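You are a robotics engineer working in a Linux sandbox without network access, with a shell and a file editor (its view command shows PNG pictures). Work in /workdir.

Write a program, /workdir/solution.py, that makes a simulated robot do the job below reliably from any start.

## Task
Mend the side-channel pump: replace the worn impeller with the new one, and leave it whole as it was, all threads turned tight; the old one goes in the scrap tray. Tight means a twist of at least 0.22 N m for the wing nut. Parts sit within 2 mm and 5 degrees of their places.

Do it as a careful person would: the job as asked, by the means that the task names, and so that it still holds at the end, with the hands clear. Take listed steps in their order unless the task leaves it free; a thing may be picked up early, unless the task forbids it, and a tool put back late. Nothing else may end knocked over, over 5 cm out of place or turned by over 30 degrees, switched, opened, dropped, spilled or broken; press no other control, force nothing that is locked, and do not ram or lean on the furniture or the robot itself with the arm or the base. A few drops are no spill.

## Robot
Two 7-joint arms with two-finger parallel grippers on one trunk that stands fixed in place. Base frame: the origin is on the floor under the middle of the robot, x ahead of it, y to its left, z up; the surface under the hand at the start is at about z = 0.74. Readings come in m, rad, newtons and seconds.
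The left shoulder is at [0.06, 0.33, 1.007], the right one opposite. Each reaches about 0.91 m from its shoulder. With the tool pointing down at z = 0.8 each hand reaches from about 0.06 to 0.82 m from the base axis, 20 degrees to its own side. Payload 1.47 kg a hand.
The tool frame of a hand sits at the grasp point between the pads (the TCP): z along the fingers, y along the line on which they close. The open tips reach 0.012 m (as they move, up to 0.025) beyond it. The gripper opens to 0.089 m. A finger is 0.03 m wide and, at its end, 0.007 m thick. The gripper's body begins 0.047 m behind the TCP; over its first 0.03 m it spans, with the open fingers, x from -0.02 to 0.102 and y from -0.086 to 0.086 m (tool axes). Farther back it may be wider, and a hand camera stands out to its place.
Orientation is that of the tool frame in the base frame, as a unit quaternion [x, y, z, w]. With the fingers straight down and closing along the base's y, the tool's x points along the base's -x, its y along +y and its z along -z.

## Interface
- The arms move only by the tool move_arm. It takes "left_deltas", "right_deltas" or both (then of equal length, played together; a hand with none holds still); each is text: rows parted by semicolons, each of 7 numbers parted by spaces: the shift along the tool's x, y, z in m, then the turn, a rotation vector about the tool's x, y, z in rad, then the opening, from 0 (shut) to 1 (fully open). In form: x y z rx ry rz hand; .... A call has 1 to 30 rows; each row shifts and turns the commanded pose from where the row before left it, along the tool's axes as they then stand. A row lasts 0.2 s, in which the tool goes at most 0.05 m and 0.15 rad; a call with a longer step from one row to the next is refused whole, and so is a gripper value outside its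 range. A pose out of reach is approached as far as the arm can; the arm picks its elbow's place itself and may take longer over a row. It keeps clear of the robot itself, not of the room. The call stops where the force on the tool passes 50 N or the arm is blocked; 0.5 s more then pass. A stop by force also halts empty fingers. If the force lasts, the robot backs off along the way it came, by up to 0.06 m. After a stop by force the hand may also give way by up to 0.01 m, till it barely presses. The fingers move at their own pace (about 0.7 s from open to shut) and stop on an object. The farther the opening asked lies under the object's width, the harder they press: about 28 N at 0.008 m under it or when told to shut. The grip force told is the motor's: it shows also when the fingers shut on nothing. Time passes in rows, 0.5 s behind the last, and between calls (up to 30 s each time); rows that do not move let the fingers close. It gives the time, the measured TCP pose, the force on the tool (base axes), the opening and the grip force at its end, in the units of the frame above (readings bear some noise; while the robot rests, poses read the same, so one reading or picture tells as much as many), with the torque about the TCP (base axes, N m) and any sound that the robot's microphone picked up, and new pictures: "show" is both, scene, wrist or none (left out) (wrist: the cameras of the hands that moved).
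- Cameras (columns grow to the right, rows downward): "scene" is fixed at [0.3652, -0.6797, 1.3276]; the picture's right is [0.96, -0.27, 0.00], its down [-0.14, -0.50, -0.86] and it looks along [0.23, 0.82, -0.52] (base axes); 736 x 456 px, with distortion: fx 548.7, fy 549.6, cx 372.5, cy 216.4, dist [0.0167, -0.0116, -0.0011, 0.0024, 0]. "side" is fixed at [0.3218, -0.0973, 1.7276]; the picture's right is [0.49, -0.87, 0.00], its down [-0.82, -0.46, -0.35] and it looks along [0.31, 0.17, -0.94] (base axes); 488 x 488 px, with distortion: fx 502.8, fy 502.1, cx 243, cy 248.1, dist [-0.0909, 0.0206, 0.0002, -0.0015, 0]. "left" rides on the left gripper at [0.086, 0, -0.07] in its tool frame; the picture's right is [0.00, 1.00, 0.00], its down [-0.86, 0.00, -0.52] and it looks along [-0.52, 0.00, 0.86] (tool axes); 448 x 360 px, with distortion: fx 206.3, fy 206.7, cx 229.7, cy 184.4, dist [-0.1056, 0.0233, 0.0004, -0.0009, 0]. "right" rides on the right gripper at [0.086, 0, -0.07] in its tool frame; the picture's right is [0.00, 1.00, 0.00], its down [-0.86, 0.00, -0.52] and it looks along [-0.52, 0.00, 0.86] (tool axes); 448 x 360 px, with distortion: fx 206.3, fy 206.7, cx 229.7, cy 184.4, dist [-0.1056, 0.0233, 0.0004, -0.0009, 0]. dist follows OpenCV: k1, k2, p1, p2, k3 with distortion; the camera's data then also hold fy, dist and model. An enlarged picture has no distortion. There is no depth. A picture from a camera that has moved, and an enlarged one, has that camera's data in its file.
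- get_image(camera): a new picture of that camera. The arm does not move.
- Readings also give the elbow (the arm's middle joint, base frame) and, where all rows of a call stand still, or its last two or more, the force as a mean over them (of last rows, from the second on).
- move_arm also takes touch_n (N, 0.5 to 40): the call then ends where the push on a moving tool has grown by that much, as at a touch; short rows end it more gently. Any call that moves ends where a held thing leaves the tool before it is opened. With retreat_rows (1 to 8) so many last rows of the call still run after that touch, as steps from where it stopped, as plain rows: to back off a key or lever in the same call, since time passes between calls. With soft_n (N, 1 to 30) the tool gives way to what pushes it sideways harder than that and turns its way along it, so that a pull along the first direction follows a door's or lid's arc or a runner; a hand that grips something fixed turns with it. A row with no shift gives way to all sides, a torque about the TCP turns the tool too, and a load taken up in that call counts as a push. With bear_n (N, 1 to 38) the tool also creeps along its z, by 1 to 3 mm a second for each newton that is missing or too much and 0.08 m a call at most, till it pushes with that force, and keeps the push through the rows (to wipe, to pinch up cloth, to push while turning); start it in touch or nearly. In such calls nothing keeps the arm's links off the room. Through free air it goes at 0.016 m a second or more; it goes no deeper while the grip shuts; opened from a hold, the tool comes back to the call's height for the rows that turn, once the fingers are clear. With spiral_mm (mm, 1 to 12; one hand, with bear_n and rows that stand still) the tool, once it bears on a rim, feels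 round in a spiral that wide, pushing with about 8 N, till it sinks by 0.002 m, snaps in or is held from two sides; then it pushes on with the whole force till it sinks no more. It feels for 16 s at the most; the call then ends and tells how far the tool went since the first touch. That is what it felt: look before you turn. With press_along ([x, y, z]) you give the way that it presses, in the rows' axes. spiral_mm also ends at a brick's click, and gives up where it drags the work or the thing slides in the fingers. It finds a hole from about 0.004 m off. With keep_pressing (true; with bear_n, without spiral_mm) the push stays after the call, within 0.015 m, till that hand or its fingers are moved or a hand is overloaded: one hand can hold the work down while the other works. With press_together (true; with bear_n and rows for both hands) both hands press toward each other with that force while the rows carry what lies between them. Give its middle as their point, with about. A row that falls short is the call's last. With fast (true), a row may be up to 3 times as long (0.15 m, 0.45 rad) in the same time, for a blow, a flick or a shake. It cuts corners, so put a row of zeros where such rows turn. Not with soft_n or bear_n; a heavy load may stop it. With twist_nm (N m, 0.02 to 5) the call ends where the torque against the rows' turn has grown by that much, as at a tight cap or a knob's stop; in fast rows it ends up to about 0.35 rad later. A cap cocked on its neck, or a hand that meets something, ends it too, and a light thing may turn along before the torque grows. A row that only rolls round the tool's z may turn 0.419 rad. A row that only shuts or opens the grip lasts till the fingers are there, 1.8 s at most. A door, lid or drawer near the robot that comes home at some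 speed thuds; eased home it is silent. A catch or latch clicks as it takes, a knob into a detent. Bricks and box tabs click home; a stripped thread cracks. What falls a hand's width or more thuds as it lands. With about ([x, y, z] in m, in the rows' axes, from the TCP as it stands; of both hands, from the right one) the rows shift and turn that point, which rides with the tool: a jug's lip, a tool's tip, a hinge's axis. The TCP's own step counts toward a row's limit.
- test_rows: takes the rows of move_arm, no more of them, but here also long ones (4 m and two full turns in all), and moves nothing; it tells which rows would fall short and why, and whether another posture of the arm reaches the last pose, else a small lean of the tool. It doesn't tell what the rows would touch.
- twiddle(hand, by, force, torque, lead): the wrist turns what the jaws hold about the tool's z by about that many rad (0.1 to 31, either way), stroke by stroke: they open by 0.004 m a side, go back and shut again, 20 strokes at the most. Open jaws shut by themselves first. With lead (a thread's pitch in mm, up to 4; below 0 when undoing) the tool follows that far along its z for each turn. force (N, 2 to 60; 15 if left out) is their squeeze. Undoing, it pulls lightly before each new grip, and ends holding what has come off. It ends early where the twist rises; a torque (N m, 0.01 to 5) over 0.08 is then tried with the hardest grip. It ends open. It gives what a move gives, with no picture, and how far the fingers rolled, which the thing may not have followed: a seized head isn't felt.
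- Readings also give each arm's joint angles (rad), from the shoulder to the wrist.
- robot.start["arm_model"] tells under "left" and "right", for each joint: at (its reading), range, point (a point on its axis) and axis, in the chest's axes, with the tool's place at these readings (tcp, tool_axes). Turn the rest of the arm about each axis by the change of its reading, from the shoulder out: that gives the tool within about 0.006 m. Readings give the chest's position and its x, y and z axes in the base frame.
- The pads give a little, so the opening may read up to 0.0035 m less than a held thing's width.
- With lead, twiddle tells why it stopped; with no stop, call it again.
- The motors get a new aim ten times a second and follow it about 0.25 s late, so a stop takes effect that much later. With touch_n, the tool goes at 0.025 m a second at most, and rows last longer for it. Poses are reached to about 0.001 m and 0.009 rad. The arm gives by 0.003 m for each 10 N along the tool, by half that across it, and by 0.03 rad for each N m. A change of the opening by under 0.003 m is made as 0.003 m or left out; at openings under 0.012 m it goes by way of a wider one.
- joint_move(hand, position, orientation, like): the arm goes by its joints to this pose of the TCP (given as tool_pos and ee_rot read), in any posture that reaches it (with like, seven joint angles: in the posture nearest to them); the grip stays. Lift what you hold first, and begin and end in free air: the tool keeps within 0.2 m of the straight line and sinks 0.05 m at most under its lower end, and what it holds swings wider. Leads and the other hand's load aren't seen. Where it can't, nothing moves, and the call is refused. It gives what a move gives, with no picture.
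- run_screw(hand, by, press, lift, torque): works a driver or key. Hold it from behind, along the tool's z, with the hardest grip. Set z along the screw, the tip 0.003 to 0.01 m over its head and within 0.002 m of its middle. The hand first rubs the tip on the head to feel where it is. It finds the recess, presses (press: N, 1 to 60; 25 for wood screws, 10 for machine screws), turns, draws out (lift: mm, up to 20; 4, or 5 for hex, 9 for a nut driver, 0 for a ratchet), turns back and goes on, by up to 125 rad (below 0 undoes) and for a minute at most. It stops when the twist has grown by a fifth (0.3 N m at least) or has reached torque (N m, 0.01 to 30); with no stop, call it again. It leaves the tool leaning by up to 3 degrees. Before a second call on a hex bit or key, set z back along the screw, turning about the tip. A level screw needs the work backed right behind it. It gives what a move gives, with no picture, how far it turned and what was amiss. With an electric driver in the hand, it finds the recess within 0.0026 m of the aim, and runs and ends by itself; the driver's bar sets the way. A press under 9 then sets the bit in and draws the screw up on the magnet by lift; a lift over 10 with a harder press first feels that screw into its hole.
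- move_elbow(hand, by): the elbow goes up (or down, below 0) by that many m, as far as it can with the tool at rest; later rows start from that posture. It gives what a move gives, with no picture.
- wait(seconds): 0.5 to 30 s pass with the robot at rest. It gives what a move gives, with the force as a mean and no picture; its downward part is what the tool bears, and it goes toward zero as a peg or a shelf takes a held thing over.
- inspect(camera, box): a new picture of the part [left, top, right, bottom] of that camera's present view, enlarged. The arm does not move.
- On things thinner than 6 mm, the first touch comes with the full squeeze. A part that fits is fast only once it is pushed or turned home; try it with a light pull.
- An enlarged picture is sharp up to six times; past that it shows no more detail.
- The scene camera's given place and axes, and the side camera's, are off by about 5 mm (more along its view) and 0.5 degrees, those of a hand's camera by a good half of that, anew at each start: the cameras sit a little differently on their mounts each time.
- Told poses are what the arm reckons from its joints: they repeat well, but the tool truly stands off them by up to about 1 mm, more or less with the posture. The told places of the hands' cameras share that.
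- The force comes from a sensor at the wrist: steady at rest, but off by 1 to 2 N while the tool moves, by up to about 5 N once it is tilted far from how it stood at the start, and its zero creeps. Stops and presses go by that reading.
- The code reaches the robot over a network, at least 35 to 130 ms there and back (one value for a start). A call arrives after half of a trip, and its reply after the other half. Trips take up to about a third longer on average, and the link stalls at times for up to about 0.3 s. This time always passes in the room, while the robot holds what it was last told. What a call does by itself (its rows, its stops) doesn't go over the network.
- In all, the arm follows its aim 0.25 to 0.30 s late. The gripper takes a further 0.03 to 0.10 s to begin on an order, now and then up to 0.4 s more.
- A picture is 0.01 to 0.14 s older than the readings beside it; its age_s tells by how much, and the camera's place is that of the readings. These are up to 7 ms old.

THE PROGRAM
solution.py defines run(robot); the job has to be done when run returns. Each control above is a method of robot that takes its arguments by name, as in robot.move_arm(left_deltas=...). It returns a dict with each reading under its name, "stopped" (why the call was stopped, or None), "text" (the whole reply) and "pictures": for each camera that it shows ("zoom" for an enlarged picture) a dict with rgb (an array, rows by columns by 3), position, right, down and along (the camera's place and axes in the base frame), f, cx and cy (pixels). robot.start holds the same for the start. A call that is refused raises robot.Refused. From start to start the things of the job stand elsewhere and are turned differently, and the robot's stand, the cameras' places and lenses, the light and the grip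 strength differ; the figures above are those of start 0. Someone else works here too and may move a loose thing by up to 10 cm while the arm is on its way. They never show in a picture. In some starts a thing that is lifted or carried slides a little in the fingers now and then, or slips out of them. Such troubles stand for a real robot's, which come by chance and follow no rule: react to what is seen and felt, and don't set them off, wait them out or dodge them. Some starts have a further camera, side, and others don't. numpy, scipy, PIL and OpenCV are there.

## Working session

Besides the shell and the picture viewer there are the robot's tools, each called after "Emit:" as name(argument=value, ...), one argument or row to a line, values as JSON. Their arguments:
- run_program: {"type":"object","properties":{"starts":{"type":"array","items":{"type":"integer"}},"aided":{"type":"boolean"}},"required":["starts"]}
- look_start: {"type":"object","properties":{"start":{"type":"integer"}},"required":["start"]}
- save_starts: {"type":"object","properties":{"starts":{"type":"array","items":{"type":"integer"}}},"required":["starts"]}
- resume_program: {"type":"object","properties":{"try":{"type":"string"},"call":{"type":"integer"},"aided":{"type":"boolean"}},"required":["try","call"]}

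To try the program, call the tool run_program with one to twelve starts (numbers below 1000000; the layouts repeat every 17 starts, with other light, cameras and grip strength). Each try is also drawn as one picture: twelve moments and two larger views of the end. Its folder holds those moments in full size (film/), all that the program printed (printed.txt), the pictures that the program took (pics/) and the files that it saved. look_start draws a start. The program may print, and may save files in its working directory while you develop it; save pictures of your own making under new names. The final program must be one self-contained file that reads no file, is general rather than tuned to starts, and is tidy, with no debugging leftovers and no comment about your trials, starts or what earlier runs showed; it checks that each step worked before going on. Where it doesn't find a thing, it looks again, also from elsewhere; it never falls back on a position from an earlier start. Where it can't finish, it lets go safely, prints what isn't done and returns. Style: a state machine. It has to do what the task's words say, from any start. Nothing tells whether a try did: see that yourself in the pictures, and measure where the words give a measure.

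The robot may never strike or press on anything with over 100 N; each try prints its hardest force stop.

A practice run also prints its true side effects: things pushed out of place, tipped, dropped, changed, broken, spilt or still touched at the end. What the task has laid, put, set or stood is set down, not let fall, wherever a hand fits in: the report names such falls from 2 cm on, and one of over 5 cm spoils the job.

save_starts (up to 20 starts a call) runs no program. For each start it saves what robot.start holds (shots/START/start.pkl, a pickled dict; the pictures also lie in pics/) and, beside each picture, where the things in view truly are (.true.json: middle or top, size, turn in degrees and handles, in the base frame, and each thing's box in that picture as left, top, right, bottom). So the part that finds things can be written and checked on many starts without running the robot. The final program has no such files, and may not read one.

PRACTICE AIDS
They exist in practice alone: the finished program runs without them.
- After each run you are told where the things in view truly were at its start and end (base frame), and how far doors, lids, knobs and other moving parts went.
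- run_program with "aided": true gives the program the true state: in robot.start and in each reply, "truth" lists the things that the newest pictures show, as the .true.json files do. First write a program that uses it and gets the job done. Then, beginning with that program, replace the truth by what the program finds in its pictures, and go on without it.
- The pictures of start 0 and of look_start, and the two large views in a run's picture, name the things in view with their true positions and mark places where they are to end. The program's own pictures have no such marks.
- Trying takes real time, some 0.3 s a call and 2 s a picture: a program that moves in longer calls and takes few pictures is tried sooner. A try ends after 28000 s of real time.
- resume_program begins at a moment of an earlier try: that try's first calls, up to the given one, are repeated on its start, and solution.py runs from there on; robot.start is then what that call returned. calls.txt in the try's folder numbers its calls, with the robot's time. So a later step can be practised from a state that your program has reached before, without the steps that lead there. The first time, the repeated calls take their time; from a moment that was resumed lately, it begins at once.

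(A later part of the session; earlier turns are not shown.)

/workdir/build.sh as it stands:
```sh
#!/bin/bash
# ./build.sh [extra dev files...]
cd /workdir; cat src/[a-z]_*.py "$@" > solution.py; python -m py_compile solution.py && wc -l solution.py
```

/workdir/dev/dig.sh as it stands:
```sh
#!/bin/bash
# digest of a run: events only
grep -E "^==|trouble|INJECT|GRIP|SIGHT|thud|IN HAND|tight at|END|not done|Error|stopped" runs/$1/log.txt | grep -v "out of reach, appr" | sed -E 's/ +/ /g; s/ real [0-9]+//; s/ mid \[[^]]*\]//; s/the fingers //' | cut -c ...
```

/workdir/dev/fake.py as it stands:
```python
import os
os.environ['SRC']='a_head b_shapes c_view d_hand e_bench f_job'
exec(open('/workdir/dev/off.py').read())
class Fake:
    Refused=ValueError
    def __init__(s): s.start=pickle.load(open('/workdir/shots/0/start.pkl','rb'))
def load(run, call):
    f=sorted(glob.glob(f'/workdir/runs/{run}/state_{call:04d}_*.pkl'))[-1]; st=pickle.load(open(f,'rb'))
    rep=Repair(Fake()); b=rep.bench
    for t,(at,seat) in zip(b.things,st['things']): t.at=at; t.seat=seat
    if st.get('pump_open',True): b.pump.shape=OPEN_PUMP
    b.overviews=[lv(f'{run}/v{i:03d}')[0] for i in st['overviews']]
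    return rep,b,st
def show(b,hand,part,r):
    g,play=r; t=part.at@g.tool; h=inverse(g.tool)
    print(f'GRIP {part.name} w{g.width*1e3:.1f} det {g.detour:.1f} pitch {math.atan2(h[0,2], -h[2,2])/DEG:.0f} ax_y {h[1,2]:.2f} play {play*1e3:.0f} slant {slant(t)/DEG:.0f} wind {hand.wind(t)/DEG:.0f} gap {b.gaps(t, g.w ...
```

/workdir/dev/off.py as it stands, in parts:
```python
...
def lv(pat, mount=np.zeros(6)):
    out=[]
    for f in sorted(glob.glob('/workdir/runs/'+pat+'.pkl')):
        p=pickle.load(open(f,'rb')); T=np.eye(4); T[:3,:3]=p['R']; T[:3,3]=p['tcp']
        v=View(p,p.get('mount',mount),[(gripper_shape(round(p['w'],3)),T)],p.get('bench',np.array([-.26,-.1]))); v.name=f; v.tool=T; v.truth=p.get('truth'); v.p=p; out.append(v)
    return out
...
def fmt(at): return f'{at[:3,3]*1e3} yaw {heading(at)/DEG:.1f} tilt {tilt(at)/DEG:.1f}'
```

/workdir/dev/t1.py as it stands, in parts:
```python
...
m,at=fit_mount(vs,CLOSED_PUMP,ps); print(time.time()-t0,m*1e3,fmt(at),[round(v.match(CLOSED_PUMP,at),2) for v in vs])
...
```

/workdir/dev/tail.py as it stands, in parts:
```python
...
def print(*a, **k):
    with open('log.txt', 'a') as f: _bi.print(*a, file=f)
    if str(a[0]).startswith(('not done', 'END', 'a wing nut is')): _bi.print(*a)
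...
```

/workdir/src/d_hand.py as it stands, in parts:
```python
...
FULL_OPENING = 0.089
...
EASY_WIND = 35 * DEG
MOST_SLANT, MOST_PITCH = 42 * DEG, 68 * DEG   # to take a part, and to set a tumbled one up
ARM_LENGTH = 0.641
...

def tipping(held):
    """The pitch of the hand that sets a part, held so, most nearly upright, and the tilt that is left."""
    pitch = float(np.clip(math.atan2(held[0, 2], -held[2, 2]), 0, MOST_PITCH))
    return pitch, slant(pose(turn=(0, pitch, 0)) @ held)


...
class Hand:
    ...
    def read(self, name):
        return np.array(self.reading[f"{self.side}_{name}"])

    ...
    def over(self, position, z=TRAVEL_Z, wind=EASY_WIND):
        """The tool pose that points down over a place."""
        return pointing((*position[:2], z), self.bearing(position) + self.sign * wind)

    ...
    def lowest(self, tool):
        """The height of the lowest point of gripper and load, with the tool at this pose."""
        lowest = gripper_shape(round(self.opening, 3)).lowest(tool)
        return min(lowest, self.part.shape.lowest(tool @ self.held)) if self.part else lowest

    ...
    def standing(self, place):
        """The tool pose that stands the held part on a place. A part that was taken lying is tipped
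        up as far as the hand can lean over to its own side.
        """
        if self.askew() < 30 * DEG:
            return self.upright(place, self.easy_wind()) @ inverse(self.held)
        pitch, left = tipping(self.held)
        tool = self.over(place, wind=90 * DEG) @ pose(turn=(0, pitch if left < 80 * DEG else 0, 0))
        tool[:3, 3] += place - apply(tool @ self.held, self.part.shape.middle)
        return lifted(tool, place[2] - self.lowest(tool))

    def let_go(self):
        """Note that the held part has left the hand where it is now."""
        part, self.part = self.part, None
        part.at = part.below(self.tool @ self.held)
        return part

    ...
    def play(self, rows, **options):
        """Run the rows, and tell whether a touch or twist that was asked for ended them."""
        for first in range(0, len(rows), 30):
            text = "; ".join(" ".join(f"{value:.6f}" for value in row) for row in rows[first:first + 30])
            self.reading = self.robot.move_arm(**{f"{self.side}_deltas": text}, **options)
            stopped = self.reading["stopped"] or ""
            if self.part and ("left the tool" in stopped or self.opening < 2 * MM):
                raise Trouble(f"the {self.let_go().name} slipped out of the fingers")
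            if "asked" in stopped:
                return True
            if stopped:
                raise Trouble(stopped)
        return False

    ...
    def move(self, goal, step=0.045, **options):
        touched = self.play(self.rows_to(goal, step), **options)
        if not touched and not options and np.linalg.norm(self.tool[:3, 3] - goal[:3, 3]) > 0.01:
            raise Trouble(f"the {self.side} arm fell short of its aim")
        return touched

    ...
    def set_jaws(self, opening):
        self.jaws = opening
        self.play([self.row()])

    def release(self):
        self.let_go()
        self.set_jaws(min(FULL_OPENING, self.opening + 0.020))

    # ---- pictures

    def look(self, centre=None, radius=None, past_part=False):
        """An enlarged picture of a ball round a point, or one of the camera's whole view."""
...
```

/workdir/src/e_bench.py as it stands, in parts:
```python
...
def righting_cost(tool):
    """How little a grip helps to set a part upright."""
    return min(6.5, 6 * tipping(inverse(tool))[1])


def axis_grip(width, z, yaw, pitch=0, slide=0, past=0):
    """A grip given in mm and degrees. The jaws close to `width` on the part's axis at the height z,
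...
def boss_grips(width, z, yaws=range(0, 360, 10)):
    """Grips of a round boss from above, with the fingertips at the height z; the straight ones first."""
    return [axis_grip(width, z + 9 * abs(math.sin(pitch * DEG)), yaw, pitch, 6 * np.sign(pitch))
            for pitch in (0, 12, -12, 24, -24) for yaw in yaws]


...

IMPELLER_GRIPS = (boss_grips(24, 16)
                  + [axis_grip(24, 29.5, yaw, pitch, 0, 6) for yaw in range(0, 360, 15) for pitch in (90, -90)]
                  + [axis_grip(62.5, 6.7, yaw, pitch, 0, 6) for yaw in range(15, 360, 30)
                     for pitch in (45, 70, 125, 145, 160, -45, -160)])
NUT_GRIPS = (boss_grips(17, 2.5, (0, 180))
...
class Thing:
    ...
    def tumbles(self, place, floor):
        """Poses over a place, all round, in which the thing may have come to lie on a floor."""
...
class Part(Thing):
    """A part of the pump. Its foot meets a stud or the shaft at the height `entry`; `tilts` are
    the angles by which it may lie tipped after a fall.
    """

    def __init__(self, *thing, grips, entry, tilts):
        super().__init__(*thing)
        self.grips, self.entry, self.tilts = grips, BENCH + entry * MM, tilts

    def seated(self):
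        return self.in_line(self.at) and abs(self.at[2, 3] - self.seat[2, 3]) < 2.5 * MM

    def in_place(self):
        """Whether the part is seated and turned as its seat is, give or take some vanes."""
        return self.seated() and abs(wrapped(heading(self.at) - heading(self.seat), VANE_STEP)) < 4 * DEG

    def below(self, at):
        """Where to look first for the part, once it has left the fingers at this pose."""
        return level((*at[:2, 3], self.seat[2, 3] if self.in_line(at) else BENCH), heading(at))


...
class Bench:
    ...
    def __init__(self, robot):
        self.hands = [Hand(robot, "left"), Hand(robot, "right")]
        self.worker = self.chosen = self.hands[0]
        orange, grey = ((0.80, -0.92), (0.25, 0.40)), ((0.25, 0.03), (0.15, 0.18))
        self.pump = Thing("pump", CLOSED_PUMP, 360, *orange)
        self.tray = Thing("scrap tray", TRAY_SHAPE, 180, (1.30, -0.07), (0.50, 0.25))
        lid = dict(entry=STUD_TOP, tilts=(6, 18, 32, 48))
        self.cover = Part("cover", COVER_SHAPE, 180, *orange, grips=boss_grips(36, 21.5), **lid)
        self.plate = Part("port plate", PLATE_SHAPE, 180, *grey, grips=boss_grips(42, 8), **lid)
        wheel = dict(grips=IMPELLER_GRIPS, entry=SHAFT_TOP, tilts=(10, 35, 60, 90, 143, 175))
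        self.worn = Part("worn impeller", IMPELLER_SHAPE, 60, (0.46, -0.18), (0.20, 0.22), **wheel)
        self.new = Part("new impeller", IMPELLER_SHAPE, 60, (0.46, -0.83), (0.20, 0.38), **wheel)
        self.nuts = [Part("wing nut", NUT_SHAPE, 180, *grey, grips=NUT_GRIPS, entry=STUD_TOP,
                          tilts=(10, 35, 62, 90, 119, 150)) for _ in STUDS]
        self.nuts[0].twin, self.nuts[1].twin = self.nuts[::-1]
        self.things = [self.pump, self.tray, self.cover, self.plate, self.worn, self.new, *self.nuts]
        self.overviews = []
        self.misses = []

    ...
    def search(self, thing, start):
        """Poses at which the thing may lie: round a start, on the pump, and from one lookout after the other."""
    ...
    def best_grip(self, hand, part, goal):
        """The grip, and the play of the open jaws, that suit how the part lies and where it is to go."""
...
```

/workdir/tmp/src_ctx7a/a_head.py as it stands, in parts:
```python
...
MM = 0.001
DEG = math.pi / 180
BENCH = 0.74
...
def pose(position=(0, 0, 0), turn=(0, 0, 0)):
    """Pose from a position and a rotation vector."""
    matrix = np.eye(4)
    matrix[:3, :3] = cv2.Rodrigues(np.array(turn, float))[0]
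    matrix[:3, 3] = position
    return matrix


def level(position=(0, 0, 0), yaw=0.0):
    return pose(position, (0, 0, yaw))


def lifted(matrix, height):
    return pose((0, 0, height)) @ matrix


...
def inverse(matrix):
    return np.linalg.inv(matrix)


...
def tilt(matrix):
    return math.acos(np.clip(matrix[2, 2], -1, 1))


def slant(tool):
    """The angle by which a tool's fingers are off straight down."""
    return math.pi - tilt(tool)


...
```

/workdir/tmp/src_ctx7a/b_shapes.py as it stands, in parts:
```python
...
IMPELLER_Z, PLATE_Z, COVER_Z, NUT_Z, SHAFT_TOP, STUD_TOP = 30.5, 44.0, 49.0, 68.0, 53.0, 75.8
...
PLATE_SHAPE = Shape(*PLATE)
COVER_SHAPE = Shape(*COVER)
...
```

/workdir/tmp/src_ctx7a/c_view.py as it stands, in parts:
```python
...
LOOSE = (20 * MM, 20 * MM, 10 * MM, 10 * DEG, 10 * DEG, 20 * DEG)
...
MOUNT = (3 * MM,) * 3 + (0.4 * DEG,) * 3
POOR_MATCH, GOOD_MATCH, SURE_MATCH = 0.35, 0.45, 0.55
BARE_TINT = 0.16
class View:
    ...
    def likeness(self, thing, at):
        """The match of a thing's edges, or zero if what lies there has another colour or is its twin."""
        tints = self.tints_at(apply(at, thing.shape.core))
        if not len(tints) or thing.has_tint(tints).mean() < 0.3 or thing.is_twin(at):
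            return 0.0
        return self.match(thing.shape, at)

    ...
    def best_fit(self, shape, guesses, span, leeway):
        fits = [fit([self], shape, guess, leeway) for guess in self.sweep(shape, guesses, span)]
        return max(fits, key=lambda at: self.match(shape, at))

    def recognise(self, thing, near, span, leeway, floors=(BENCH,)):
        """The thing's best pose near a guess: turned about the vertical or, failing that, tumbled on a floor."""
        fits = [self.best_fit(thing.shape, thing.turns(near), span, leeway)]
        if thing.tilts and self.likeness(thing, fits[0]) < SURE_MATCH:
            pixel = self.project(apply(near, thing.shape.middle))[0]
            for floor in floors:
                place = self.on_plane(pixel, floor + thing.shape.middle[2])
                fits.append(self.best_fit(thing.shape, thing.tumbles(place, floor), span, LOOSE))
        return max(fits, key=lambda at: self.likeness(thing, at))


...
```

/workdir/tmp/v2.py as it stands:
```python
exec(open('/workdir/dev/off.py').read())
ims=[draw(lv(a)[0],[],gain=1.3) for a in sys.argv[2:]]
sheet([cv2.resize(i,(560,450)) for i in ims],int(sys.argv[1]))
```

```bash
cd /workdir && python - <<'EOF'
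def sub(p, a, b):
    s=open(p).read(); assert s.count(a)==1, (p,a,s.count(a)); open(p,'w').write(s.replace(a,b))
sub('src/d_hand.py','''    pitch = float(np.clip(math.atan2(held[0, 2], -held[2, 2]), 0, MOST_PITCH))
    return pitch, slant(pose(turn=(0, pitch, 0)) @ held)
''','''    pitches = 0.0, min(math.atan2(held[0, 2], -held[2, 2]) % (2 * math.pi), MOST_PITCH)
    return min(((pitch, slant(pose(turn=(0, pitch, 0)) @ held)) for pitch in pitches),
               key=lambda pair: 0.3 * pair[0] + pair[1])
''')
sub('src/d_hand.py','''        pitch, left = tipping(self.held)
        tool = self.over(place, wind=90 * DEG) @ pose(turn=(0, pitch if left < 80 * DEG else 0, 0))
''','''        tool = self.over(place, wind=90 * DEG) @ pose(turn=(0, tipping(self.held)[0], 0))
''')
sub('src/e_bench.py','''    return min(6.5, 6 * tipping(inverse(tool))[1])''','''    return 6 * tipping(inverse(tool))[1] ** 0.7''')
sub('src/e_bench.py','tilts=(10, 35, 62, 90, 119, 150))','tilts=(10, 35, 62, 90, 119, 150, 178))')
sub('src/d_hand.py','''            if "asked" in stopped:''','''            if "asked" in stopped or "spiral_mm" in options:''')
sub('src/d_hand.py','''tell whether a touch or twist that was asked for ended them.''','''tell whether a touch, twist or spiral that was asked for ended them.''')
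EOF
cat dev/res.py; cat tmp/t1.py; ls runs/022_start216/state* runs/022_start206/state* | head -30
```

```text
# python dev/res.py runs/NNN_startS CALL [stop_state] -> builds solution.py resuming from that snapshot
import sys,glob,pickle,os,subprocess
d,n=sys.argv[1],int(sys.argv[2])
f=sorted(glob.glob(f'{d}/state_{n:04d}_*.pkl'),key=os.path.getmtime)[-1]; st=pickle.load(open(f,'rb'))
ids=st['overviews'] if st['overviews'] and isinstance(st['overviews'][0],int) else [1]
views={i:pickle.load(open(f'{d}/v{i:03d}.pkl','rb')) for i in ids}
open('tmp/resume.py','w').write(f'\nRESUME = {pickle.dumps((st,views))!r}\n'+(f'STOP_AT = {sys.argv[3]!r}\n' if len(sys.argv)>3 else ''))
print(f); subprocess.run(['./build.sh','tmp/resume.py','dev/tail.py']+os.environ.get('EXTRA','').split())
exec(open('/workdir/dev/fake.py').read())
for run,call in (('019_start106',80),('019_start111',320),('019_start117',366),('019_start103',400)):
    rep,b,st=load(run,call); nut=b.nuts[st['nuts'][0]]; h=b.hands[0]
    print(run,fmt(nut.at), len(list(pinches(nut.shape,nut.at))))
    for k in range(4):
        t0=time.time(); r=b.best_grip(h,nut,None); print(f'{time.time()-t0:.1f}s',end=' '); show(b,h,nut,r); b.misses.append(nut.at@r[0].tool)
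rep,b,st=load('019_start103',127); h=b.hands[0]
t0=time.time(); r=b.best_grip(h,b.worn,None); print(f'{time.time()-t0:.1f}s',end=' '); show(b,h,b.worn,r)
rep,b,st=load('019_start103',103); h=b.hands[0]
t0=time.time(); r=b.best_grip(h,b.cover,None); print(f'{time.time()-t0:.1f}s',end=' '); show(b,h,b.cover,r)
print()
for call,run in ((323,'020_start106'),(405,'020_start106'),(449,'020_start106'),(529,'020_start106')):
    rep,b,st=load(run,call); nut=b.nuts[st['nuts'][0]]; h=b.hands[0]
    print(run,fmt(nut.at))
    for k in range(2):
        r=b.best_grip(h,nut,None); show(b,h,nut,r); print('   left %.0f'%(tipping(inverse(r[0].tool))[1]/DEG)); b.misses.append(nut.at@r[0].tool)
rep,b,st=load('020_start113',312); nut=b.nuts[0]; h=b.hands[0]
nut.at=level((.53,.15,0),.4)@pose(turn=(119.2*DEG,0,0)); nut.at=lifted(nut.at,BENCH-nut.shape.lowest(nut.at))
for k in range(3):
    r=b.best_grip(h,nut,None); show(b,h,nut,r); b.misses.append(nut.at@r[0].tool)
print([round(tipping(inverse(g.tool))[1]/DEG) for g in NUT_GRIPS], apply(nut.at,np.array([(19.4,2,17.8),(19.4,-2,17.8),(19,2,11.8)])*MM)[:,2]*1e3)
runs/022_start206/state_0000_survey.pkl
runs/022_start206/state_0017_calibrate.pkl
runs/022_start206/state_0038_undo_nuts.pkl
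runs/022_start206/state_0075_undo_nuts.pkl
runs/022_start206/state_0218_undo_nuts.pkl
runs/022_start206/state_0372_undo_nuts.pkl
runs/022_start206/state_0542_undo_nuts.pkl
runs/022_start206/state_0696_undo_nuts.pkl
runs/022_start206/state_0833_undo_nuts.pkl
runs/022_start206/state_0980_undo_nuts.pkl
runs/022_start206/state_1098_undo_nuts.pkl
runs/022_start206/state_1138_lift_cover.pkl
runs/022_start206/state_1151_lift_plate.pkl
runs/022_start206/state_1162_lift_plate.pkl
runs/022_start206/state_1186_scrap_worn.pkl
runs/022_start206/state_1197_scrap_worn.pkl
runs/022_start206/state_1231_fit_new.pkl
runs/022_start206/state_1256_fit_plate.pkl
runs/022_start206/state_1265_fit_plate.pkl
runs/022_start206/state_1299_fit_cover.pkl
runs/022_start206/state_1317_run_nuts_on.pkl
runs/022_start206/state_1331_run_nuts_on.pkl
runs/022_start206/state_1349_run_nuts_on.pkl
runs/022_start206/state_1359_run_nuts_on.pkl
runs/022_start206/state_1372_run_nuts_on.pkl
runs/022_start206/state_1429_run_nuts_on.pkl
runs/022_start206/state_1490_tighten.pkl
runs/022_start206/state_1523_tighten.pkl
runs/022_start216/state_0000_survey.pkl
runs/022_start216/state_0017_calibrate.pkl
```

```bash
cd /workdir && python tmp/t1.py 2>&1 | cut -c1-170; cat > tmp/t5.py <<'EOF'
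exec(open('/workdir/dev/fake.py').read())
for run,call,name,hi in (('022_start216',287,'worn',1),('022_start206',1098,'nut',0)):
    rep,b,st=load(run,call); h=b.hands[hi]
    part=b.worn if name=='worn' else b.nuts[0]
    if name=='nut':
        part.at=level((.48,.16,0),.4)@pose(turn=(180*DEG,0,0)); part.at=lifted(part.at,BENCH-part.shape.lowest(part.at))
    print(run,fmt(part.at))
    for k in range(4):
        r=b.best_grip(h,part,None); show(b,h,part,r); print('   tip/left',np.array(tipping(inverse(r[0].tool)))/DEG); b.misses.append(part.at@r[0].tool)
EOF
python tmp/t5.py | cut -c1-170
```

```text
019_start106 [616.06 180.68 751.94] yaw 126.8 tilt 119.0 142
0.9s GRIP wing nut w33.3 det 16.5 pitch 125 ax_y 0.53 play 20 slant 0 wind 90 gap 7.6 shut 8.4 low 741.3 [-0.19 11.44 18.86]
0.8s GRIP wing nut w18.6 det 16.2 pitch 102 ax_y 0.69 play 20 slant 30 wind 106 gap 8.0 shut 8.4 low 744.8 [ 3.98 -2.91 27.05]
1.3s GRIP wing nut w28.6 det 19.1 pitch 145 ax_y 0.81 play 20 slant 0 wind 120 gap 7.6 shut 15.7 low 741.3 [-3.76 10.38 19.14]
1.1s GRIP wing nut w17.3 det 18.8 pitch 164 ax_y -0.87 play 20 slant 30 wind 315 gap 5.7 shut 2.8 low 740.0 [ 3.86  2.4  22.26]
019_start111 [523.86  34.31 748.37] yaw 117.5 tilt 86.3 176
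1.0s GRIP wing nut w31.1 det 16.3 pitch 84 ax_y 0.80 play 20 slant 0 wind 32 gap 4.6 shut 1.1 low 740.5 [ 0.    2.17 16.08]
1.9s GRIP wing nut w36.2 det 14.4 pitch 86 ax_y -0.37 play 20 slant 0 wind 316 gap 4.0 shut -1.0 low 740.5 [-4.56 10.17 15.71]
2.9s GRIP wing nut w31.1 det 18.5 pitch -84 ax_y -0.80 play 20 slant 0 wind 212 gap 4.6 shut 1.1 low 740.5 [ 0.    2.17 16.08]
2.9s GRIP wing nut w31.1 det 16.3 pitch 84 ax_y 0.80 play 20 slant 0 wind 32 gap 4.6 shut 1.1 low 740.5 [ 0.    2.17 16.08]
019_start117 [558.25 111.43 762.56] yaw 123.3 tilt 142.9 150
3.8s GRIP wing nut w31.0 det 18.2 pitch 166 ax_y -0.57 play 10 slant 0 wind 25 gap -0.7 shut -1.1 low 749.6 [ 0.   -2.67 19.98]
4.0s GRIP wing nut w31.0 det 19.5 pitch -166 ax_y 0.57 play 10 slant 0 wind 205 gap -0.7 shut -1.1 low 749.6 [ 0.   -2.67 19.98]
4.1s GRIP wing nut w28.8 det 16.6 pitch 113 ax_y -0.11 play 20 slant 30 wind 86 gap -0.7 shut -2.4 low 748.3 [ -2.38 -13.96  23.  ]
4.3s GRIP wing nut w31.0 det 18.2 pitch 166 ax_y -0.57 play 10 slant 0 wind 25 gap -0.7 shut -1.1 low 749.6 [ 0.   -2.67 19.98]
019_start103 [524.07  45.46 740.02] yaw -34.2 tilt 0.0 208
0.1s GRIP wing nut w17.0 det 0.0 pitch -0 ax_y -0.00 play 20 slant 0 wind 177 gap 20.0 shut 20.0 low 742.5 [-0.   0.  17.1]
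0.2s GRIP wing nut w38.8 det 4.0 pitch 12 ax_y -0.00 play 20 slant 12 wind 87 gap 15.7 shut 17.7 low 748.0 [ 2.22  3.27 24.19]
0.2s GRIP wing nut w38.8 det 4.0 pitch 12 ax_y -0.00 play 20 slant 12 wind 268 gap 20.0 shut 20.0 low 748.0 [-2.23 -3.27 24.19]
0.2s GRIP wing nut w38.8 det 4.0 pitch 35 ax_y -0.00 play 20 slant 35 wind 86 gap 5.7 shut 8.3 low 743.3 [ 6.13  9.02 21.17]
0.6s GRIP worn impeller w24.0 det 0.0 pitch -0 ax_y 0.00 play 20 slant 0 wind 34 gap 4.0 shut 2.5 low 786.5 [ 0.    0.   26.92]
0.3s GRIP cover w36.0 det 0.0 pitch -0 ax_y 0.00 play 20 slant 0 wind 34 gap 10.7 shut 8.1 low 810.5 [ 0.    0.   26.76]

020_start106 [569.14 352.78 740.  ] yaw -179.0 tilt 0.0
GRIP wing nut w17.0 det 0.0 pitch -0 ax_y 0.00 play 20 slant 0 wind 178 gap 20.0 shut 20.0 low 742.5 [ 0.   0.  17.1]
   left 0
GRIP wing nut w38.8 det 4.0 pitch 12 ax_y -0.00 play 20 slant 12 wind 88 gap 20.0 shut 20.0 low 748.0 [-0.07  3.95 24.19]
   left 0
020_start106 [595.32 269.24 748.43] yaw 168.4 tilt 89.2
GRIP wing nut w37.7 det 12.7 pitch 89 ax_y 0.38 play 20 slant 0 wind 21 gap 20.0 shut 20.0 low 739.0 [-0.48  1.79 14.52]
   left 30
GRIP wing nut w37.6 det 12.8 pitch 89 ax_y -0.39 play 20 slant 0 wind 337 gap 20.0 shut 20.0 low 739.0 [-0.94 -1.62 14.53]
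   left 31
020_start106 [580.61 201.77 748.43] yaw 58.5 tilt 88.3
GRIP wing nut w38.8 det 11.4 pitch 88 ax_y 0.14 play 20 slant 0 wind 268 gap 19.1 shut 19.1 low 739.1 [ 0.77 -0.21 14.39]
   left 22
GRIP wing nut w38.8 det 11.5 pitch 58 ax_y 0.14 play 20 slant 30 wind 267 gap 8.6 shut 12.4 low 738.4 [ 3.44  9.78 17.91]
   left 8
020_start106 [591.02 215.74 748.71] yaw -45.6 tilt 91.8
GRIP wing nut w38.8 det 11.8 pitch 92 ax_y 0.18 play 20 slant 0 wind 326 gap 12.4 shut 16.2 low 739.1 [-7.08  8.47 14.74]
   left 26
GRIP wing nut w38.8 det 11.1 pitch 62 ax_y -0.08 play 20 slant 30 wind 311 gap 13.8 shut 19.0 low 739.5 [-6.05  9.46 19.44]
   left 4
GRIP wing nut w38.8 det 8.6 pitch 107 ax_y 0.00 play 20 slant 12 wind 135 gap 14.4 shut 14.4 low 738.6 [ 2.09 -4.93 18.35]
GRIP wing nut w38.8 det 10.7 pitch 135 ax_y -0.00 play 20 slant 16 wind 135 gap 18.4 shut 20.0 low 739.5 [ 2.25 -5.31 19.87]
GRIP wing nut w38.8 det 14.0 pitch -119 ax_y 0.00 play 20 slant 0 wind 315 gap 18.9 shut 20.0 low 739.6 [ 1.93 -4.57 16.78]
[0, 0, 0, 0, 12, 12, 0, 0, 24, 24, 0, 22, 60, 90, 0, 22, 60, 90, 39, 51, 67, 119, 80, 45, 12, 0, 0, 0, 12, 92, 39, 51, 67, 119, 80, 45, 12, 0, 0, 0, 12, 92] [744.98 741.4
022_start216 [413.9  199.14 768.07] yaw -19.7 tilt 179.7
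GRIP worn impeller w62.5 det 11.4 pitch 145 ax_y 0.00 play 20 slant 35 wind 31 gap 20.0 shut 20.0 low 747.5 [-7.37 -3.61 19.01]
   tip/left [68. 77.]
GRIP worn impeller w62.5 det 11.4 pitch 145 ax_y 0.00 play 20 slant 35 wind 62 gap 20.0 shut 20.0 low 747.6 [-8.13  0.57 19.03]
   tip/left [68. 77.]
GRIP worn impeller w62.5 det 11.4 pitch 145 ax_y -0.00 play 20 slant 35 wind 331 gap 13.5 shut 11.6 low 747.6 [-0.63 -8.28 18.97]
   tip/left [68. 77.]
GRIP worn impeller w62.5 det 11.4 pitch 145 ax_y 0.00 play 20 slant 35 wind 92 gap 20.0 shut 20.0 low 747.7 [-6.7   4.56 19.05]
   tip/left [68. 77.]
022_start206 [480.  160.  760.8] yaw -157.1 tilt 180.0
GRIP wing nut w16.8 det 15.2 pitch 150 ax_y -0.00 play 20 slant 30 wind 37 gap 20.0 shut 20.0 low 744.2 [-0.55 -0.15 22.99]
   tip/left [68. 82.]
GRIP wing nut w16.8 det 15.2 pitch 150 ax_y -0.00 play 20 slant 30 wind 67 gap 20.0 shut 20.0 low 747.7 [-1.82 -1.82 26.45]
   tip/left [68. 82.]
GRIP wing nut w16.8 det 17.1 pitch 180 ax_y -0.00 play 20 slant 0 wind 37 gap 20.0 shut 20.0 low 746.8 [-0.  -0.  21.4]
   tip/left [ 68. 112.]
GRIP wing nut w16.8 det 15.2 pitch 150 ax_y 0.00 play 20 slant 30 wind 247 gap 9.0 shut 9.0 low 747.7 [ 1.82  1.82 26.45]
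   tip/left [68. 82.]
```

```bash
cd /workdir && python dev/res.py runs/022_start216 188 fit_new
```

```text
1778 solution.py
runs/022_start216/state_0188_scrap_worn.pkl
```

Emit:
resume_program(
  try="runs/022_start216",
  call=188,
  aided=true,
)

```text
start 216: the program ran to its end; ended at 792 s after 244 calls; force stops 0; side effects: none; picture: runs/023_start216/film.png
truly, at the start (base frame, m): new impeller middle [0.648, 0.023, 0.754], turned -74.0 degrees; port plate middle [0.62, 0.15, 0.793], turned -90.0 degrees; pump cover middle [0.62, 0.15, 0.808], turned -90.0 degrees; wing nut middle [0.62, 0.212, 0.818], turned -90.0 degrees; wing nut middle [0.62, 0.088, 0.818], turned -90.0 degrees; scrap tray top [0.64, -0.2, 0.744], turned 90.0 degrees; scrap tray middle [0.64, -0.2, 0.757], turned -90.0 degrees
truly, at the end (base frame, m): new impeller middle [0.648, 0.023, 0.754], turned -74.0 degrees; port plate middle [0.57, 0.36, 0.749], turned -71.0 degrees; pump cover middle [0.485, 0.053, 0.759], turned -105.0 degrees; wing nut middle [0.479, 0.15, 0.75], turned -111.0 degrees; wing nut middle [0.495, 0.245, 0.75], turned -14.0 degrees; worn impeller middle [0.639, -0.198, 0.758], turned 52.0 degrees; scrap tray top [0.64, -0.2, 0.744], turned 90.0 degrees; leaflet middle [0.832, 0.26, 0.873], turned -88.0 degrees; scrap tray middle [0.64, -0.2, 0.757], turned -90.0 degrees; carton of drain cocks middle [0.975, -0.47, 0.77], turned -95.0 degrees
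END 432 791.8 real 1087
```

```bash
cd /workdir && dev/dig.sh 023_start216 170
```

```text
== scrap_worn call 191 t=None
 SIGHT worn impeller False [([0.434, 0.112, 0.754], 162.0, 180)]
 SIGHT worn impeller True [433.9 112.4 768.1] y-108.6 t179.6 low 740.0 [([0.434, 0.112, 0.754], 162.0, 180)]
 GRIP worn impeller right w62 pitch 145 det 11.4 play 20 slant 35 wind 54 lean 0 gap 11.8
 SIGHT worn impeller False [([0.314, 0.042, 0.754], 123.0, 180)]
 SIGHT worn impeller True [313.7 41.9 768. ] y-87.7 t179.8 low 740.0 [([0.314, 0.042, 0.754], 123.0, 180)]
 GRIP worn impeller right w62 pitch 145 det 11.4 play 20 slant 35 wind 39 lean 0 gap 20.0
 SIGHT worn impeller False [([0.324, 0.033, 0.754], 63.0, 180)]
 SIGHT worn impeller True [323.6 33.3 768.1] y92.4 t179.5 low 740.0 [([0.324, 0.033, 0.754], 63.0, 180)]
 GRIP worn impeller right w62 pitch 145 det 11.4 play 20 slant 35 wind 37 lean 0 gap 20.0
 SIGHT worn impeller False [([0.314, 0.041, 0.754], 3.0, 180)]
 SIGHT worn impeller True [313.3 41.3 768. ] y92.7 t179.8 low 740.0 [([0.314, 0.041, 0.754], 3.0, 180)]
 GRIP worn impeller right w62 pitch 145 det 11.4 play 20 slant 35 wind 39 lean 0 gap 20.0
 SIGHT worn impeller False [([0.313, 0.044, 0.754], -57.0, 180)]
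 SIGHT worn impeller True [312.5 44.3 768. ] y33.0 t179.9 low 740.0 [([0.313, 0.044, 0.754], -57.0, 180)]
 GRIP worn impeller right w62 pitch 145 det 11.4 play 20 slant 35 wind 39 lean 0 gap 20.0
 SIGHT worn impeller False [([0.324, 0.034, 0.754], -118.0, 180)]
 SIGHT worn impeller True [323.1 34.7 768. ] y-88.0 t179.8 low 740.0 [([0.324, 0.034, 0.754], -118.0, 180)]
trouble: the worn impeller can't be got squarely into the right hand
== scrap_worn call 333 t=619.2
 SIGHT worn impeller True [323.2 34.5 768.1] y-88.0 t179.6 low 740.0 [([0.324, 0.034, 0.754], -118.0, 180)]
 GRIP worn impeller right w62 pitch 145 det 11.4 play 20 slant 35 wind 38 lean 0 gap 20.0
 SIGHT worn impeller False [([0.32, 0.037, 0.754], -178.0, 180)]
 SIGHT worn impeller True [319.2 37.2 768. ] y-87.7 t179.8 low 740.0 [([0.32, 0.037, 0.754], -178.0, 180)]
 GRIP worn impeller right w62 pitch 145 det 11.4 play 20 slant 35 wind 38 lean 0 gap 20.0
 SIGHT worn impeller False [([0.313, 0.043, 0.754], 123.0, 180)]
 SIGHT worn impeller True [312.4 43.7 768. ] y-147.3 t179.8 low 740.0 [([0.313, 0.043, 0.754], 123.0, 180)]
 GRIP worn impeller right w62 pitch 145 det 11.4 play 20 slant 35 wind 39 lean 0 gap 20.0
 ! 400 move_arm ['stopped in row 1 (right hand): the held thing left the tool']
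trouble: the worn impeller slipped out of the fingers
== scrap_worn call 401 t=746.6
 SIGHT worn impeller False [([0.402, -0.054, 0.754], 75.0, 0)]
 SIGHT worn impeller True [401. -53.9 740. ] y105.3 t0.0 low 740.0 [([0.402, -0.054, 0.754], 75.0, 0)]
 GRIP worn impeller right w24 pitch -0 det 0.0 play 20 slant 0 wind 34 lean 0 gap 20.0
 SIGHT worn impeller True [ 638.8 -197.3 744. ] y81.6 t0.0 low 744.0 [([0.639, -0.198, 0.758], 52.0, 0)]
 SIGHT scrap tray True [ 638.8 -198.9 739.9] y179.9 t0.0 low 739.9 [([0.64, -0.2, 0.757], -90.0, 0)]
END 432 791.8
```

```bash
cd /workdir && python - <<'EOF'
import json,glob
for t in json.load(open(sorted(glob.glob('shots/0/pics/*scene*.true.json'))[0])) if False else []: pass
f=sorted(glob.glob('shots/0/pics/*.true.json'))
d=json.load(open(f[0])); d=d if isinstance(d,list) else d.get('things',d)
for t in d: print({k:v for k,v in t.items() if k in('name','size')})
EOF
grep -h -B1 -A3 "left the tool" runs/02[0-3]_*/{printed,log}.txt 2>/dev/null | grep -c "left the tool"; grep -h "left the tool" runs/02[0-3]_*/{printed,log}.txt 2>/dev/null | cut -c1-130
```

```text
{'name': 'new impeller', 'size': [0.064, 0.064, 0.028]}
{'name': 'port plate', 'size': [0.148, 0.085, 0.018]}
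{'name': 'pump cover', 'size': [0.148, 0.085, 0.038]}
{'name': 'wing nut', 'size': [0.039, 0.017, 0.02]}
{'name': 'wing nut', 'size': [0.039, 0.017, 0.02]}
{'name': 'worn impeller', 'size': [0.064, 0.064, 0.028]}
{'name': 'scrap tray', 'size': [0.128, 0.108]}
{'name': 'scrap tray', 'size': [0.14, 0.12, 0.035]}
23
      ! 323 move_arm ['heard: thud', 'stopped in row 15 (left hand): the held thing left the tool']
      ! 427 move_arm ['stopped in row 4 (left hand): the held thing left the tool']
      ! 70 move_arm ['heard: thud', 'stopped in row 6 (left hand): the held thing left the tool']
      ! 169 move_arm ['heard: thud', 'stopped in row 4 (right hand): the held thing left the tool']
      ! 195 move_arm ['stopped in row 4 (right hand): the held thing left the tool']
      ! 203 move_arm ['stopped in row 4 (right hand): the held thing left the tool']
      ! 122 move_arm ['stopped in row 8 (left hand): the held thing left the tool']
      ! 156 move_arm ['heard: thud', 'stopped in row 4 (right hand): the held thing left the tool']
      ! 100 move_arm ['stopped in row 1 (left hand): the held thing left the tool']
      ! 185 move_arm ['stopped in row 2 (left hand): the held thing left the tool']
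      ! 173 move_arm ['heard: thud', 'stopped in row 8 (left hand): the held thing left the tool']
      ! 318 move_arm ['stopped in row 4 (left hand): the held thing left the tool']
      ! 326 move_arm ['heard: thud', 'stopped in row 4 (left hand): the held thing left the tool']
      ! 334 move_arm ['stopped in row 4 (left hand): the held thing left the tool']
      ! 1330 move_arm ['heard: thud', 'stopped in row 6 (left hand): the held thing left the tool']
      ! 218 move_arm ['stopped in row 7 (left hand): the held thing left the tool']
      ! 368 move_arm ['stopped in row 4 (left hand): the held thing left the tool']
      ! 281 move_arm ['stopped in row 5 (right hand): the held thing left the tool']
      ! 445 move_arm ['heard: thud', 'stopped in row 4 (left hand): the held thing left the tool']
      ! 187 move_arm ['stopped in row 4 (right hand): the held thing left the tool']
      ! 395 move_arm ['stopped in row 4 (right hand): the held thing left the tool']
      ! 425 move_arm ['heard: thud', 'stopped in row 4 (right hand): the held thing left the tool']
      ! 400 move_arm ['stopped in row 1 (right hand): the held thing left the tool']
```

```bash
cd /workdir && sed -n '/== fit_plate call 283/,$p' runs/022_start219/log.txt | grep -E "recog|SIGHT" | grep -v "= 0.[0-3]" | cut -c1-130 | head -30; cat tmp/t2.py | head -40
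```

```text
   SIGHT port plate False [([0.415, 0.172, 0.75], -105.0, 178)]
     recog v47 port plate [437.5 188.  788.1] y47.7 t41.8 = 0.44 (m 0.44)
   SIGHT port plate False [([0.415, 0.172, 0.75], -105.0, 178)]
     recog v62 port plate [413.1 172.2 744.1] y165.2 t14.0 = 0.47 (m 0.47)
     recog v63 port plate [413.8 172.2 744.5] y165.0 t6.8 = 0.55 (m 0.55)
     recog v64 port plate [ 221.4 -568.8  761. ] y22.0 t20.0 = 0.51 (m 0.51)
     recog v65 port plate [416.2 171.8 753.1] y-15.7 t2.6 = 0.54 (m 0.54)
   SIGHT port plate True [416.2 171.9 753.1] y-15.7 t2.6 mid [415.8 172.1 762.3] low 751.2 [([0.415, 0.172, 0.75], -105.0, 178)]
     recog v67 port plate [417.  172.2 751.8] y-16.6 t4.1 = 0.55 (m 0.55)
   SIGHT port plate True [416.  169.3 743.3] y-16.6 t4.1 mid [415.6 169.8 752.5] low 740.0 [([0.416, 0.172, 0.75], -106.0, 178)]
     recog v69 port plate [416.8 172.6 753.4] y163.7 t2.2 = 0.51 (m 0.51)
   SIGHT port plate True [416.6 172.6 753.6] y-16.1 t2.0 mid [416.5 172.9 762.8] low 751.5 [([0.416, 0.172, 0.75], -106.0, 178)]
     recog v71 port plate [416.9 172.6 753.3] y-16.3 t2.2 = 0.52 (m 0.52)
   SIGHT port plate True [416.7 172.5 753.4] y-16.2 t1.6 mid [416.6 172.8 762.6] low 751.7 [([0.416, 0.172, 0.75], -106.0, 178)]
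     recog v73 port plate [417.  172.3 752.2] y-16.5 t3.4 = 0.55 (m 0.55)
   SIGHT port plate True [416.8 172.2 752.6] y-16.5 t3.4 mid [416.4 172.6 761.8] low 750.0 [([0.416, 0.172, 0.75], -106.0, 178)]
     recog v75 port plate [417.6 171.4 752.6] y-16.4 t3.1 = 0.56 (m 0.56)
   SIGHT port plate True [417.6 171.5 752.8] y-16.4 t3.1 mid [417.2 171.8 762. ] low 750.5 [([0.416, 0.172, 0.75], -106.0, 178)]
     recog v77 port plate [417.7 171.6 753.2] y-16.0 t1.9 = 0.52 (m 0.52)
   SIGHT port plate True [417.5 171.6 753.5] y-16.2 t1.8 mid [417.5 171.8 762.6] low 751.4 [([0.416, 0.172, 0.75], -106.0, 178)]
exec(open('/workdir/dev/fake.py').read())
import re
for run in sorted(glob.glob('/workdir/runs/019_*')):
    run=os.path.basename(run); L=open(f'/workdir/runs/{run}/printed.txt').read().split('\n'); call=0; n=0; done=set()
    for i,l in enumerate(L):
        if l.startswith('=='): call=int(l.split()[3])
        if 'SIGHT' in l and 'match' in L[i-1] and 'match' in L[i-2]:
            v1,v2=[int(re.search(r'match v(\d+)',x).group(1)) for x in L[i-2:i]]
            rec=[x for x in L[i-12:i] if f'recog v{v1} ' in x][-1]
            name=re.search(r'recog v\d+ ([a-z ]+) \[',rec).group(1)
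            p=np.array([float(x) for x in re.search(r'\[(.*?)\]',rec).group(1).split()])*MM
            key=(name,tuple((p*50).round()))
            if key in done: continue
            done.add(key)
            rep,b,st=load(run,call)
            thing={t.name:t for t in b.things}[name]
            if name=='wing nut': thing=b.nuts[st['nuts'][0]] if st['nuts'] else b.nuts[1]
            y,t=map(float,re.search(r'y(\S+) t(\S+)',rec).groups())
            views=[lv(f'{run}/v{k:03d}')[0] for k in (v1,v2)]
            b.close_views=lambda th,near: iter(views)
            mid=views[0].on_plane(views[0].size/2, p[2] if t>60 else p[2]+thing.shape.middle[2])
            near=level((*mid[:2],max(BENCH,float(re.search(r'low (\S+)',l).group(1))*MM if 'low' in l else p[2]-(0.013 if t>60 else 0))),y*DEG)
            _l=View.likeness; log=[]
            def like(v,th,at): r=_l(v,th,at); log.append(r); return r
            View.likeness=like
            r=b.sight(thing,near); View.likeness=_l
            print(run[-3:],v1,name,'old',l.split()[-0:4][2:4],'new',r,np.round(log[-2:],2),(apply(thing.at,thing.shape.middle)*1e3).round(1) if r else '', f'{tilt(thing.at)/DEG:.1f} low {thing.shape.lowest(thing.at)*1e3:.1f}' if r else '', l[l.index('[('):])
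```

```bash
cd /workdir && cat > tmp/t6.py <<'EOF'
exec(open('/workdir/dev/fake.py').read())
import re, collections
vals=collections.defaultdict(list)
for f in glob.glob('runs/021*/printed.txt')+glob.glob('runs/022*/log.txt'):
    L=open(f).read().split('\n')
    for i,l in enumerate(L):
        if 'SIGHT' in l and 'True' in l and 'recog' in L[i-1] and re.search(r' t0\.\d',l):
            vals[re.search(r'SIGHT (.*) True',l).group(1)].append(float(re.search(r'= (\S+)',L[i-1]).group(1)))
for k,v in vals.items(): print(k,len(v),np.percentile(v,[0,5,25,50,100]))
rep,b,st=load('022_start219',331); p=b.plate
for i in (47,62,63,65,67,69,71,73):
    v=lv(f'022_start219/v{i:03d}')[0]
    p.tilts=(178,); t0=time.time()
    at=v.best_fit(p.shape,p.tumbles(np.array([.416,.172,.75]),BENCH),0.02,LOOSE)
    print(i,fmt(at),'%.2f'%v.likeness(p,at),'low %.1f'%(p.shape.lowest(at)*1e3),'%.1fs'%(time.time()-t0))
EOF
python tmp/t6.py; python tmp/v2.py 2 022_start219/v065 022_start219/v047
```

```text
pump 23 [0.6  0.64 0.64 0.67 0.73]
cover 73 [0.7  0.7  0.73 0.76 0.83]
port plate 72 [0.7  0.75 0.77 0.79 0.88]
worn impeller 63 [0.49 0.53 0.58 0.62 0.68]
new impeller 49 [0.64 0.64 0.68 0.72 0.79]
wing nut 63 [0.73 0.73 0.76 0.78 0.83]
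scrap tray 10 [0.71 0.72 0.79 0.81 0.87]
47 [414.41 175.51 757.57] yaw 164.3 tilt 169.3 0.00 low 735.9 0.5s
62 [414.91 172.47 752.94] yaw 164.4 tilt 176.9 0.87 low 733.5 0.5s
63 [415.34 172.76 754.51] yaw 164.4 tilt 177.6 0.89 low 735.3 0.5s
65 [416.05 171.92 757.77] yaw 164.0 tilt 176.6 0.84 low 738.2 0.6s
67 [416.48 172.36 758.01] yaw 164.0 tilt 177.1 0.85 low 738.6 0.5s
69 [416.81 172.65 758.3 ] yaw -16.0 tilt 177.9 0.79 low 739.2 0.6s
71 [416.83 172.59 758.29] yaw 163.9 tilt 178.0 0.80 low 739.2 0.6s
73 [416.62 172.51 757.56] yaw 163.6 tilt 176.5 0.85 low 738.0 0.5s
```

View /workdir/tmp/m.png

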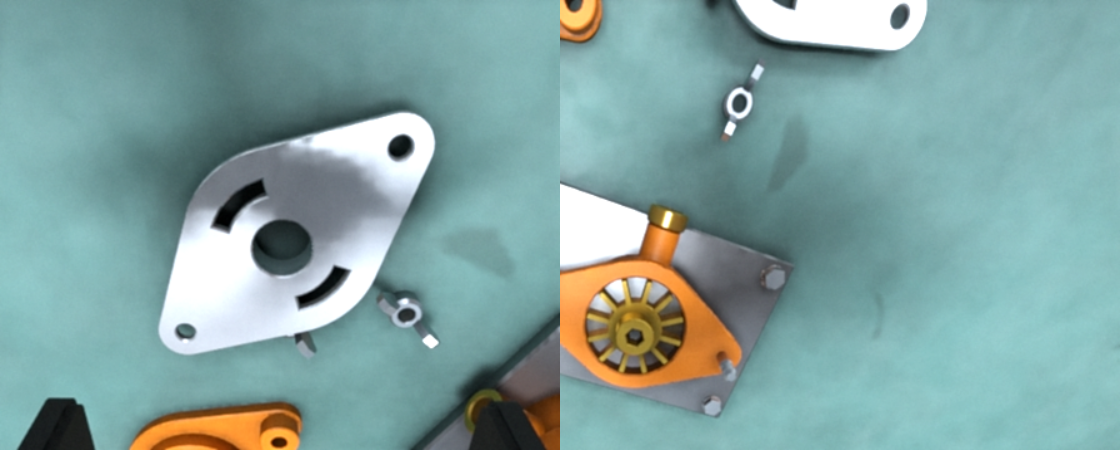

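```bash
cd /workdir && python - <<'EOF'
def sub(p, a, b):
    s=open(p).read(); assert s.count(a)==1, (p,a,s.count(a)); open(p,'w').write(s.replace(a,b))
sub('src/d_hand.py','MOST_SLANT, MOST_PITCH = 42 * DEG, 68 * DEG   # to take a part, and to set a tumbled one up','MOST_SLANT = 46 * DEG')
sub('src/d_hand.py','''def tipping(held):
    """The pitch of the hand that sets a part, held so, most nearly upright, and the tilt that is left."""
    pitches = 0.0, min(math.atan2(held[0, 2], -held[2, 2]) % (2 * math.pi), MOST_PITCH)
''','''def tipping(held, most_pitch):
    """The pitch of the hand that sets a part, held so, most nearly upright, and the tilt that is left."""
    pitches = 0.0, min(math.atan2(held[0, 2], -held[2, 2]) % (2 * math.pi), most_pitch)
''')
sub('src/d_hand.py','''        tool = self.over(place, wind=90 * DEG) @ pose(turn=(0, tipping(self.held)[0], 0))
''','''        pitch, _ = tipping(self.held, self.part.most_pitch)
        tool = self.over(place, wind=90 * DEG) @ pose(turn=(0, pitch, 0))
''')
sub('src/d_hand.py','''    def release(self):
        self.let_go()
        self.set_jaws(min(FULL_OPENING, self.opening + 0.020))
''','''    def release(self):
        """Open the fingers. A hand that has tipped a part up backs off slowly, as that may lean on it."""
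        self.let_go()
        self.set_jaws(min(FULL_OPENING, self.opening + 0.020))
        if slant(self.tool) > MOST_SLANT:
            self.move(self.tool @ pose((0, 0, -0.07)), 0.007)
''')
sub('src/e_bench.py','tipping(inverse(tool))[1]','tipping(inverse(tool), 68 * DEG)[1]')
sub('src/e_bench.py','''IMPELLER_GRIPS = (boss''','''FLANGE_GRIPS = [axis_grip(85, 3, yaw, 145, 0, 6) for yaw in (90, 270)]
IMPELLER_GRIPS = (boss''')
sub('src/e_bench.py','(45, 70, 125, 145, 160, -45, -160)','(45, 70, 110, 135, 160, -45, -160)')
sub('src/e_bench.py','''    the angles by which it may lie tipped after a fall.
    """

    def __init__(self, *thing, grips, entry, tilts):
        super().__init__(*thing)
        self.grips, self.entry, self.tilts = grips, BENCH + entry * MM, tilts
''','''    the angles by which it may lie tipped after a fall; at `most_pitch` the wrist of a hand that
    sets it up again is still clear of the bench.
    """

    def __init__(self, *thing, grips, entry, tilts, most_pitch):
        super().__init__(*thing)
        self.grips, self.entry, self.tilts, self.most_pitch = grips, BENCH + entry * MM, tilts, most_pitch * DEG
''')
sub('src/e_bench.py','''tilts=(6, 18, 32, 48))
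        self.cover = Part("cover", COVER_SHAPE, 180, *orange, grips=boss_grips(36, 21.5), **lid)
        self.plate = Part("port plate", PLATE_SHAPE, 180, *grey, grips=boss_grips(42, 8), **lid)
        wheel = dict(grips=IMPELLER_GRIPS, entry=SHAFT_TOP, tilts=(10, 35, 60, 90, 143, 175))''','''tilts=(6, 18, 32, 48, 160, 178), most_pitch=80)
        self.cover = Part("cover", COVER_SHAPE, 180, *orange, grips=boss_grips(36, 21.5) + FLANGE_GRIPS, **lid)
        self.plate = Part("port plate", PLATE_SHAPE, 180, *grey, grips=boss_grips(42, 8) + FLANGE_GRIPS, **lid)
        wheel = dict(grips=IMPELLER_GRIPS, entry=SHAFT_TOP, tilts=(10, 35, 60, 90, 143, 175), most_pitch=72)''')
sub('src/e_bench.py','tilts=(10, 35, 62, 90, 119, 150, 178))','tilts=(10, 35, 62, 90, 119, 150, 178), most_pitch=68)')
sub('src/c_view.py','POOR_MATCH, GOOD_MATCH, SURE_MATCH = 0.35, 0.45, 0.55','POOR_MATCH, GOOD_MATCH, SURE_MATCH, PLAIN_MATCH = 0.35, 0.45, 0.55, 0.62')
sub('src/c_view.py','self.likeness(thing, fits[0]) < SURE_MATCH','self.likeness(thing, fits[0]) < PLAIN_MATCH')
EOF
cat > tmp/t7.py <<'EOF'
exec(open('/workdir/dev/fake.py').read())
import re
rep,b,st=load('022_start219',331); w=b.worn; n=0
for f in sorted(glob.glob('runs/021*/printed.txt')):
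    run=f.split('/')[1]
    for l in open(f):
        m=re.search(r'recog v(\d+) worn impeller \[(.*?)\] y(\S+) t(\S+) = (\S+)',l)
        if m and 0.45<float(m.group(5))<0.62:
            v=lv(f'{run}/v{int(m.group(1)):03d}')[0]; p=np.array(list(map(float,m.group(2).split())))*MM
            t0=time.time(); at=v.best_fit(w.shape,w.tumbles(p,p[2]),0.02,LOOSE)
            print(run,m.group(1),m.group(5),'tumbled %.2f t%.0f'%(v.likeness(w,at),tilt(at)/DEG),'%.1fs'%(time.time()-t0))
EOF
python tmp/t7.py; sed -i 's/tipping(inverse(r\[0\].tool))/tipping(inverse(r[0].tool),1.2)/; s/tipping(inverse(g.tool))/tipping(inverse(g.tool),1.2)/' tmp/t5.py tmp/t1.py; python tmp/t5.py | cut -c1-150 | head -3
```

```text
021_start170 19 0.53 tumbled 0.53 t0 4.0s
021_start173 18 0.59 tumbled 0.58 t0 4.1s
021_start175 32 0.57 tumbled 0.56 t0 4.2s
021_start176 18 0.54 tumbled 0.43 t179 4.1s
021_start177 26 0.57 tumbled 0.56 t0 4.1s
021_start177 28 0.60 tumbled 0.46 t0 4.2s
021_start177 30 0.60 tumbled 0.60 t0 4.1s
021_start178 18 0.60 tumbled 0.58 t0 4.2s
021_start183 18 0.61 tumbled 0.60 t0 4.1s
021_start184 18 0.57 tumbled 0.55 t0 4.3s
022_start216 [413.9  199.14 768.07] yaw -19.7 tilt 179.7
GRIP worn impeller w62.5 det 10.7 pitch 135 ax_y -0.00 play 20 slant 45 wind 32 gap 20.0 shut 20.0 low 746.2 [-9.1  -4.42 17.41]
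   tip/left [68.75 66.25]
```

```bash
cd /workdir && python dev/res.py runs/022_start219 283 fit_cover
```

```text
1784 solution.py
runs/022_start219/state_0283_fit_plate.pkl
```

Emit:
resume_program(
  try="runs/022_start219",
  call=283,
  aided=true,
)

```text
start 219: the program ran to its end; ended at 565 s after 51 calls; force stops 0; side effects: none; picture: runs/024_start219/film.png
truly, at the start (base frame, m): new impeller middle [0.71, -0.015, 0.754], turned -85.0 degrees; port plate middle [0.62, 0.15, 0.793], turned -90.0 degrees; pump cover middle [0.62, 0.15, 0.808], turned -90.0 degrees; wing nut middle [0.62, 0.212, 0.818], turned -90.0 degrees; wing nut middle [0.62, 0.088, 0.818], turned -90.0 degrees; worn impeller middle [0.62, 0.15, 0.784], turned -90.0 degrees; scrap tray top [0.64, -0.2, 0.744], turned 90.0 degrees; scrap tray middle [0.64, -0.2, 0.757], turned -90.0 degrees
truly, at the end (base frame, m): new impeller middle [0.62, 0.15, 0.784], turned -30.0 degrees; port plate middle [0.62, 0.151, 0.793], turned 90.0 degrees; pump cover middle [0.452, 0.014, 0.759], turned -111.0 degrees; wing nut middle [0.445, 0.136, 0.75], turned 167.0 degrees; wing nut middle [0.489, 0.17, 0.75], turned 180.0 degrees; worn impeller middle [0.639, -0.196, 0.758], turned -125.0 degrees; scrap tray top [0.64, -0.2, 0.744], turned 90.0 degrees; scrap tray middle [0.64, -0.2, 0.757], turned -90.0 degrees; carton of drain cocks middle [0.975, -0.47, 0.77], turned -95.0 degrees
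END 334 565.3 real 775
```

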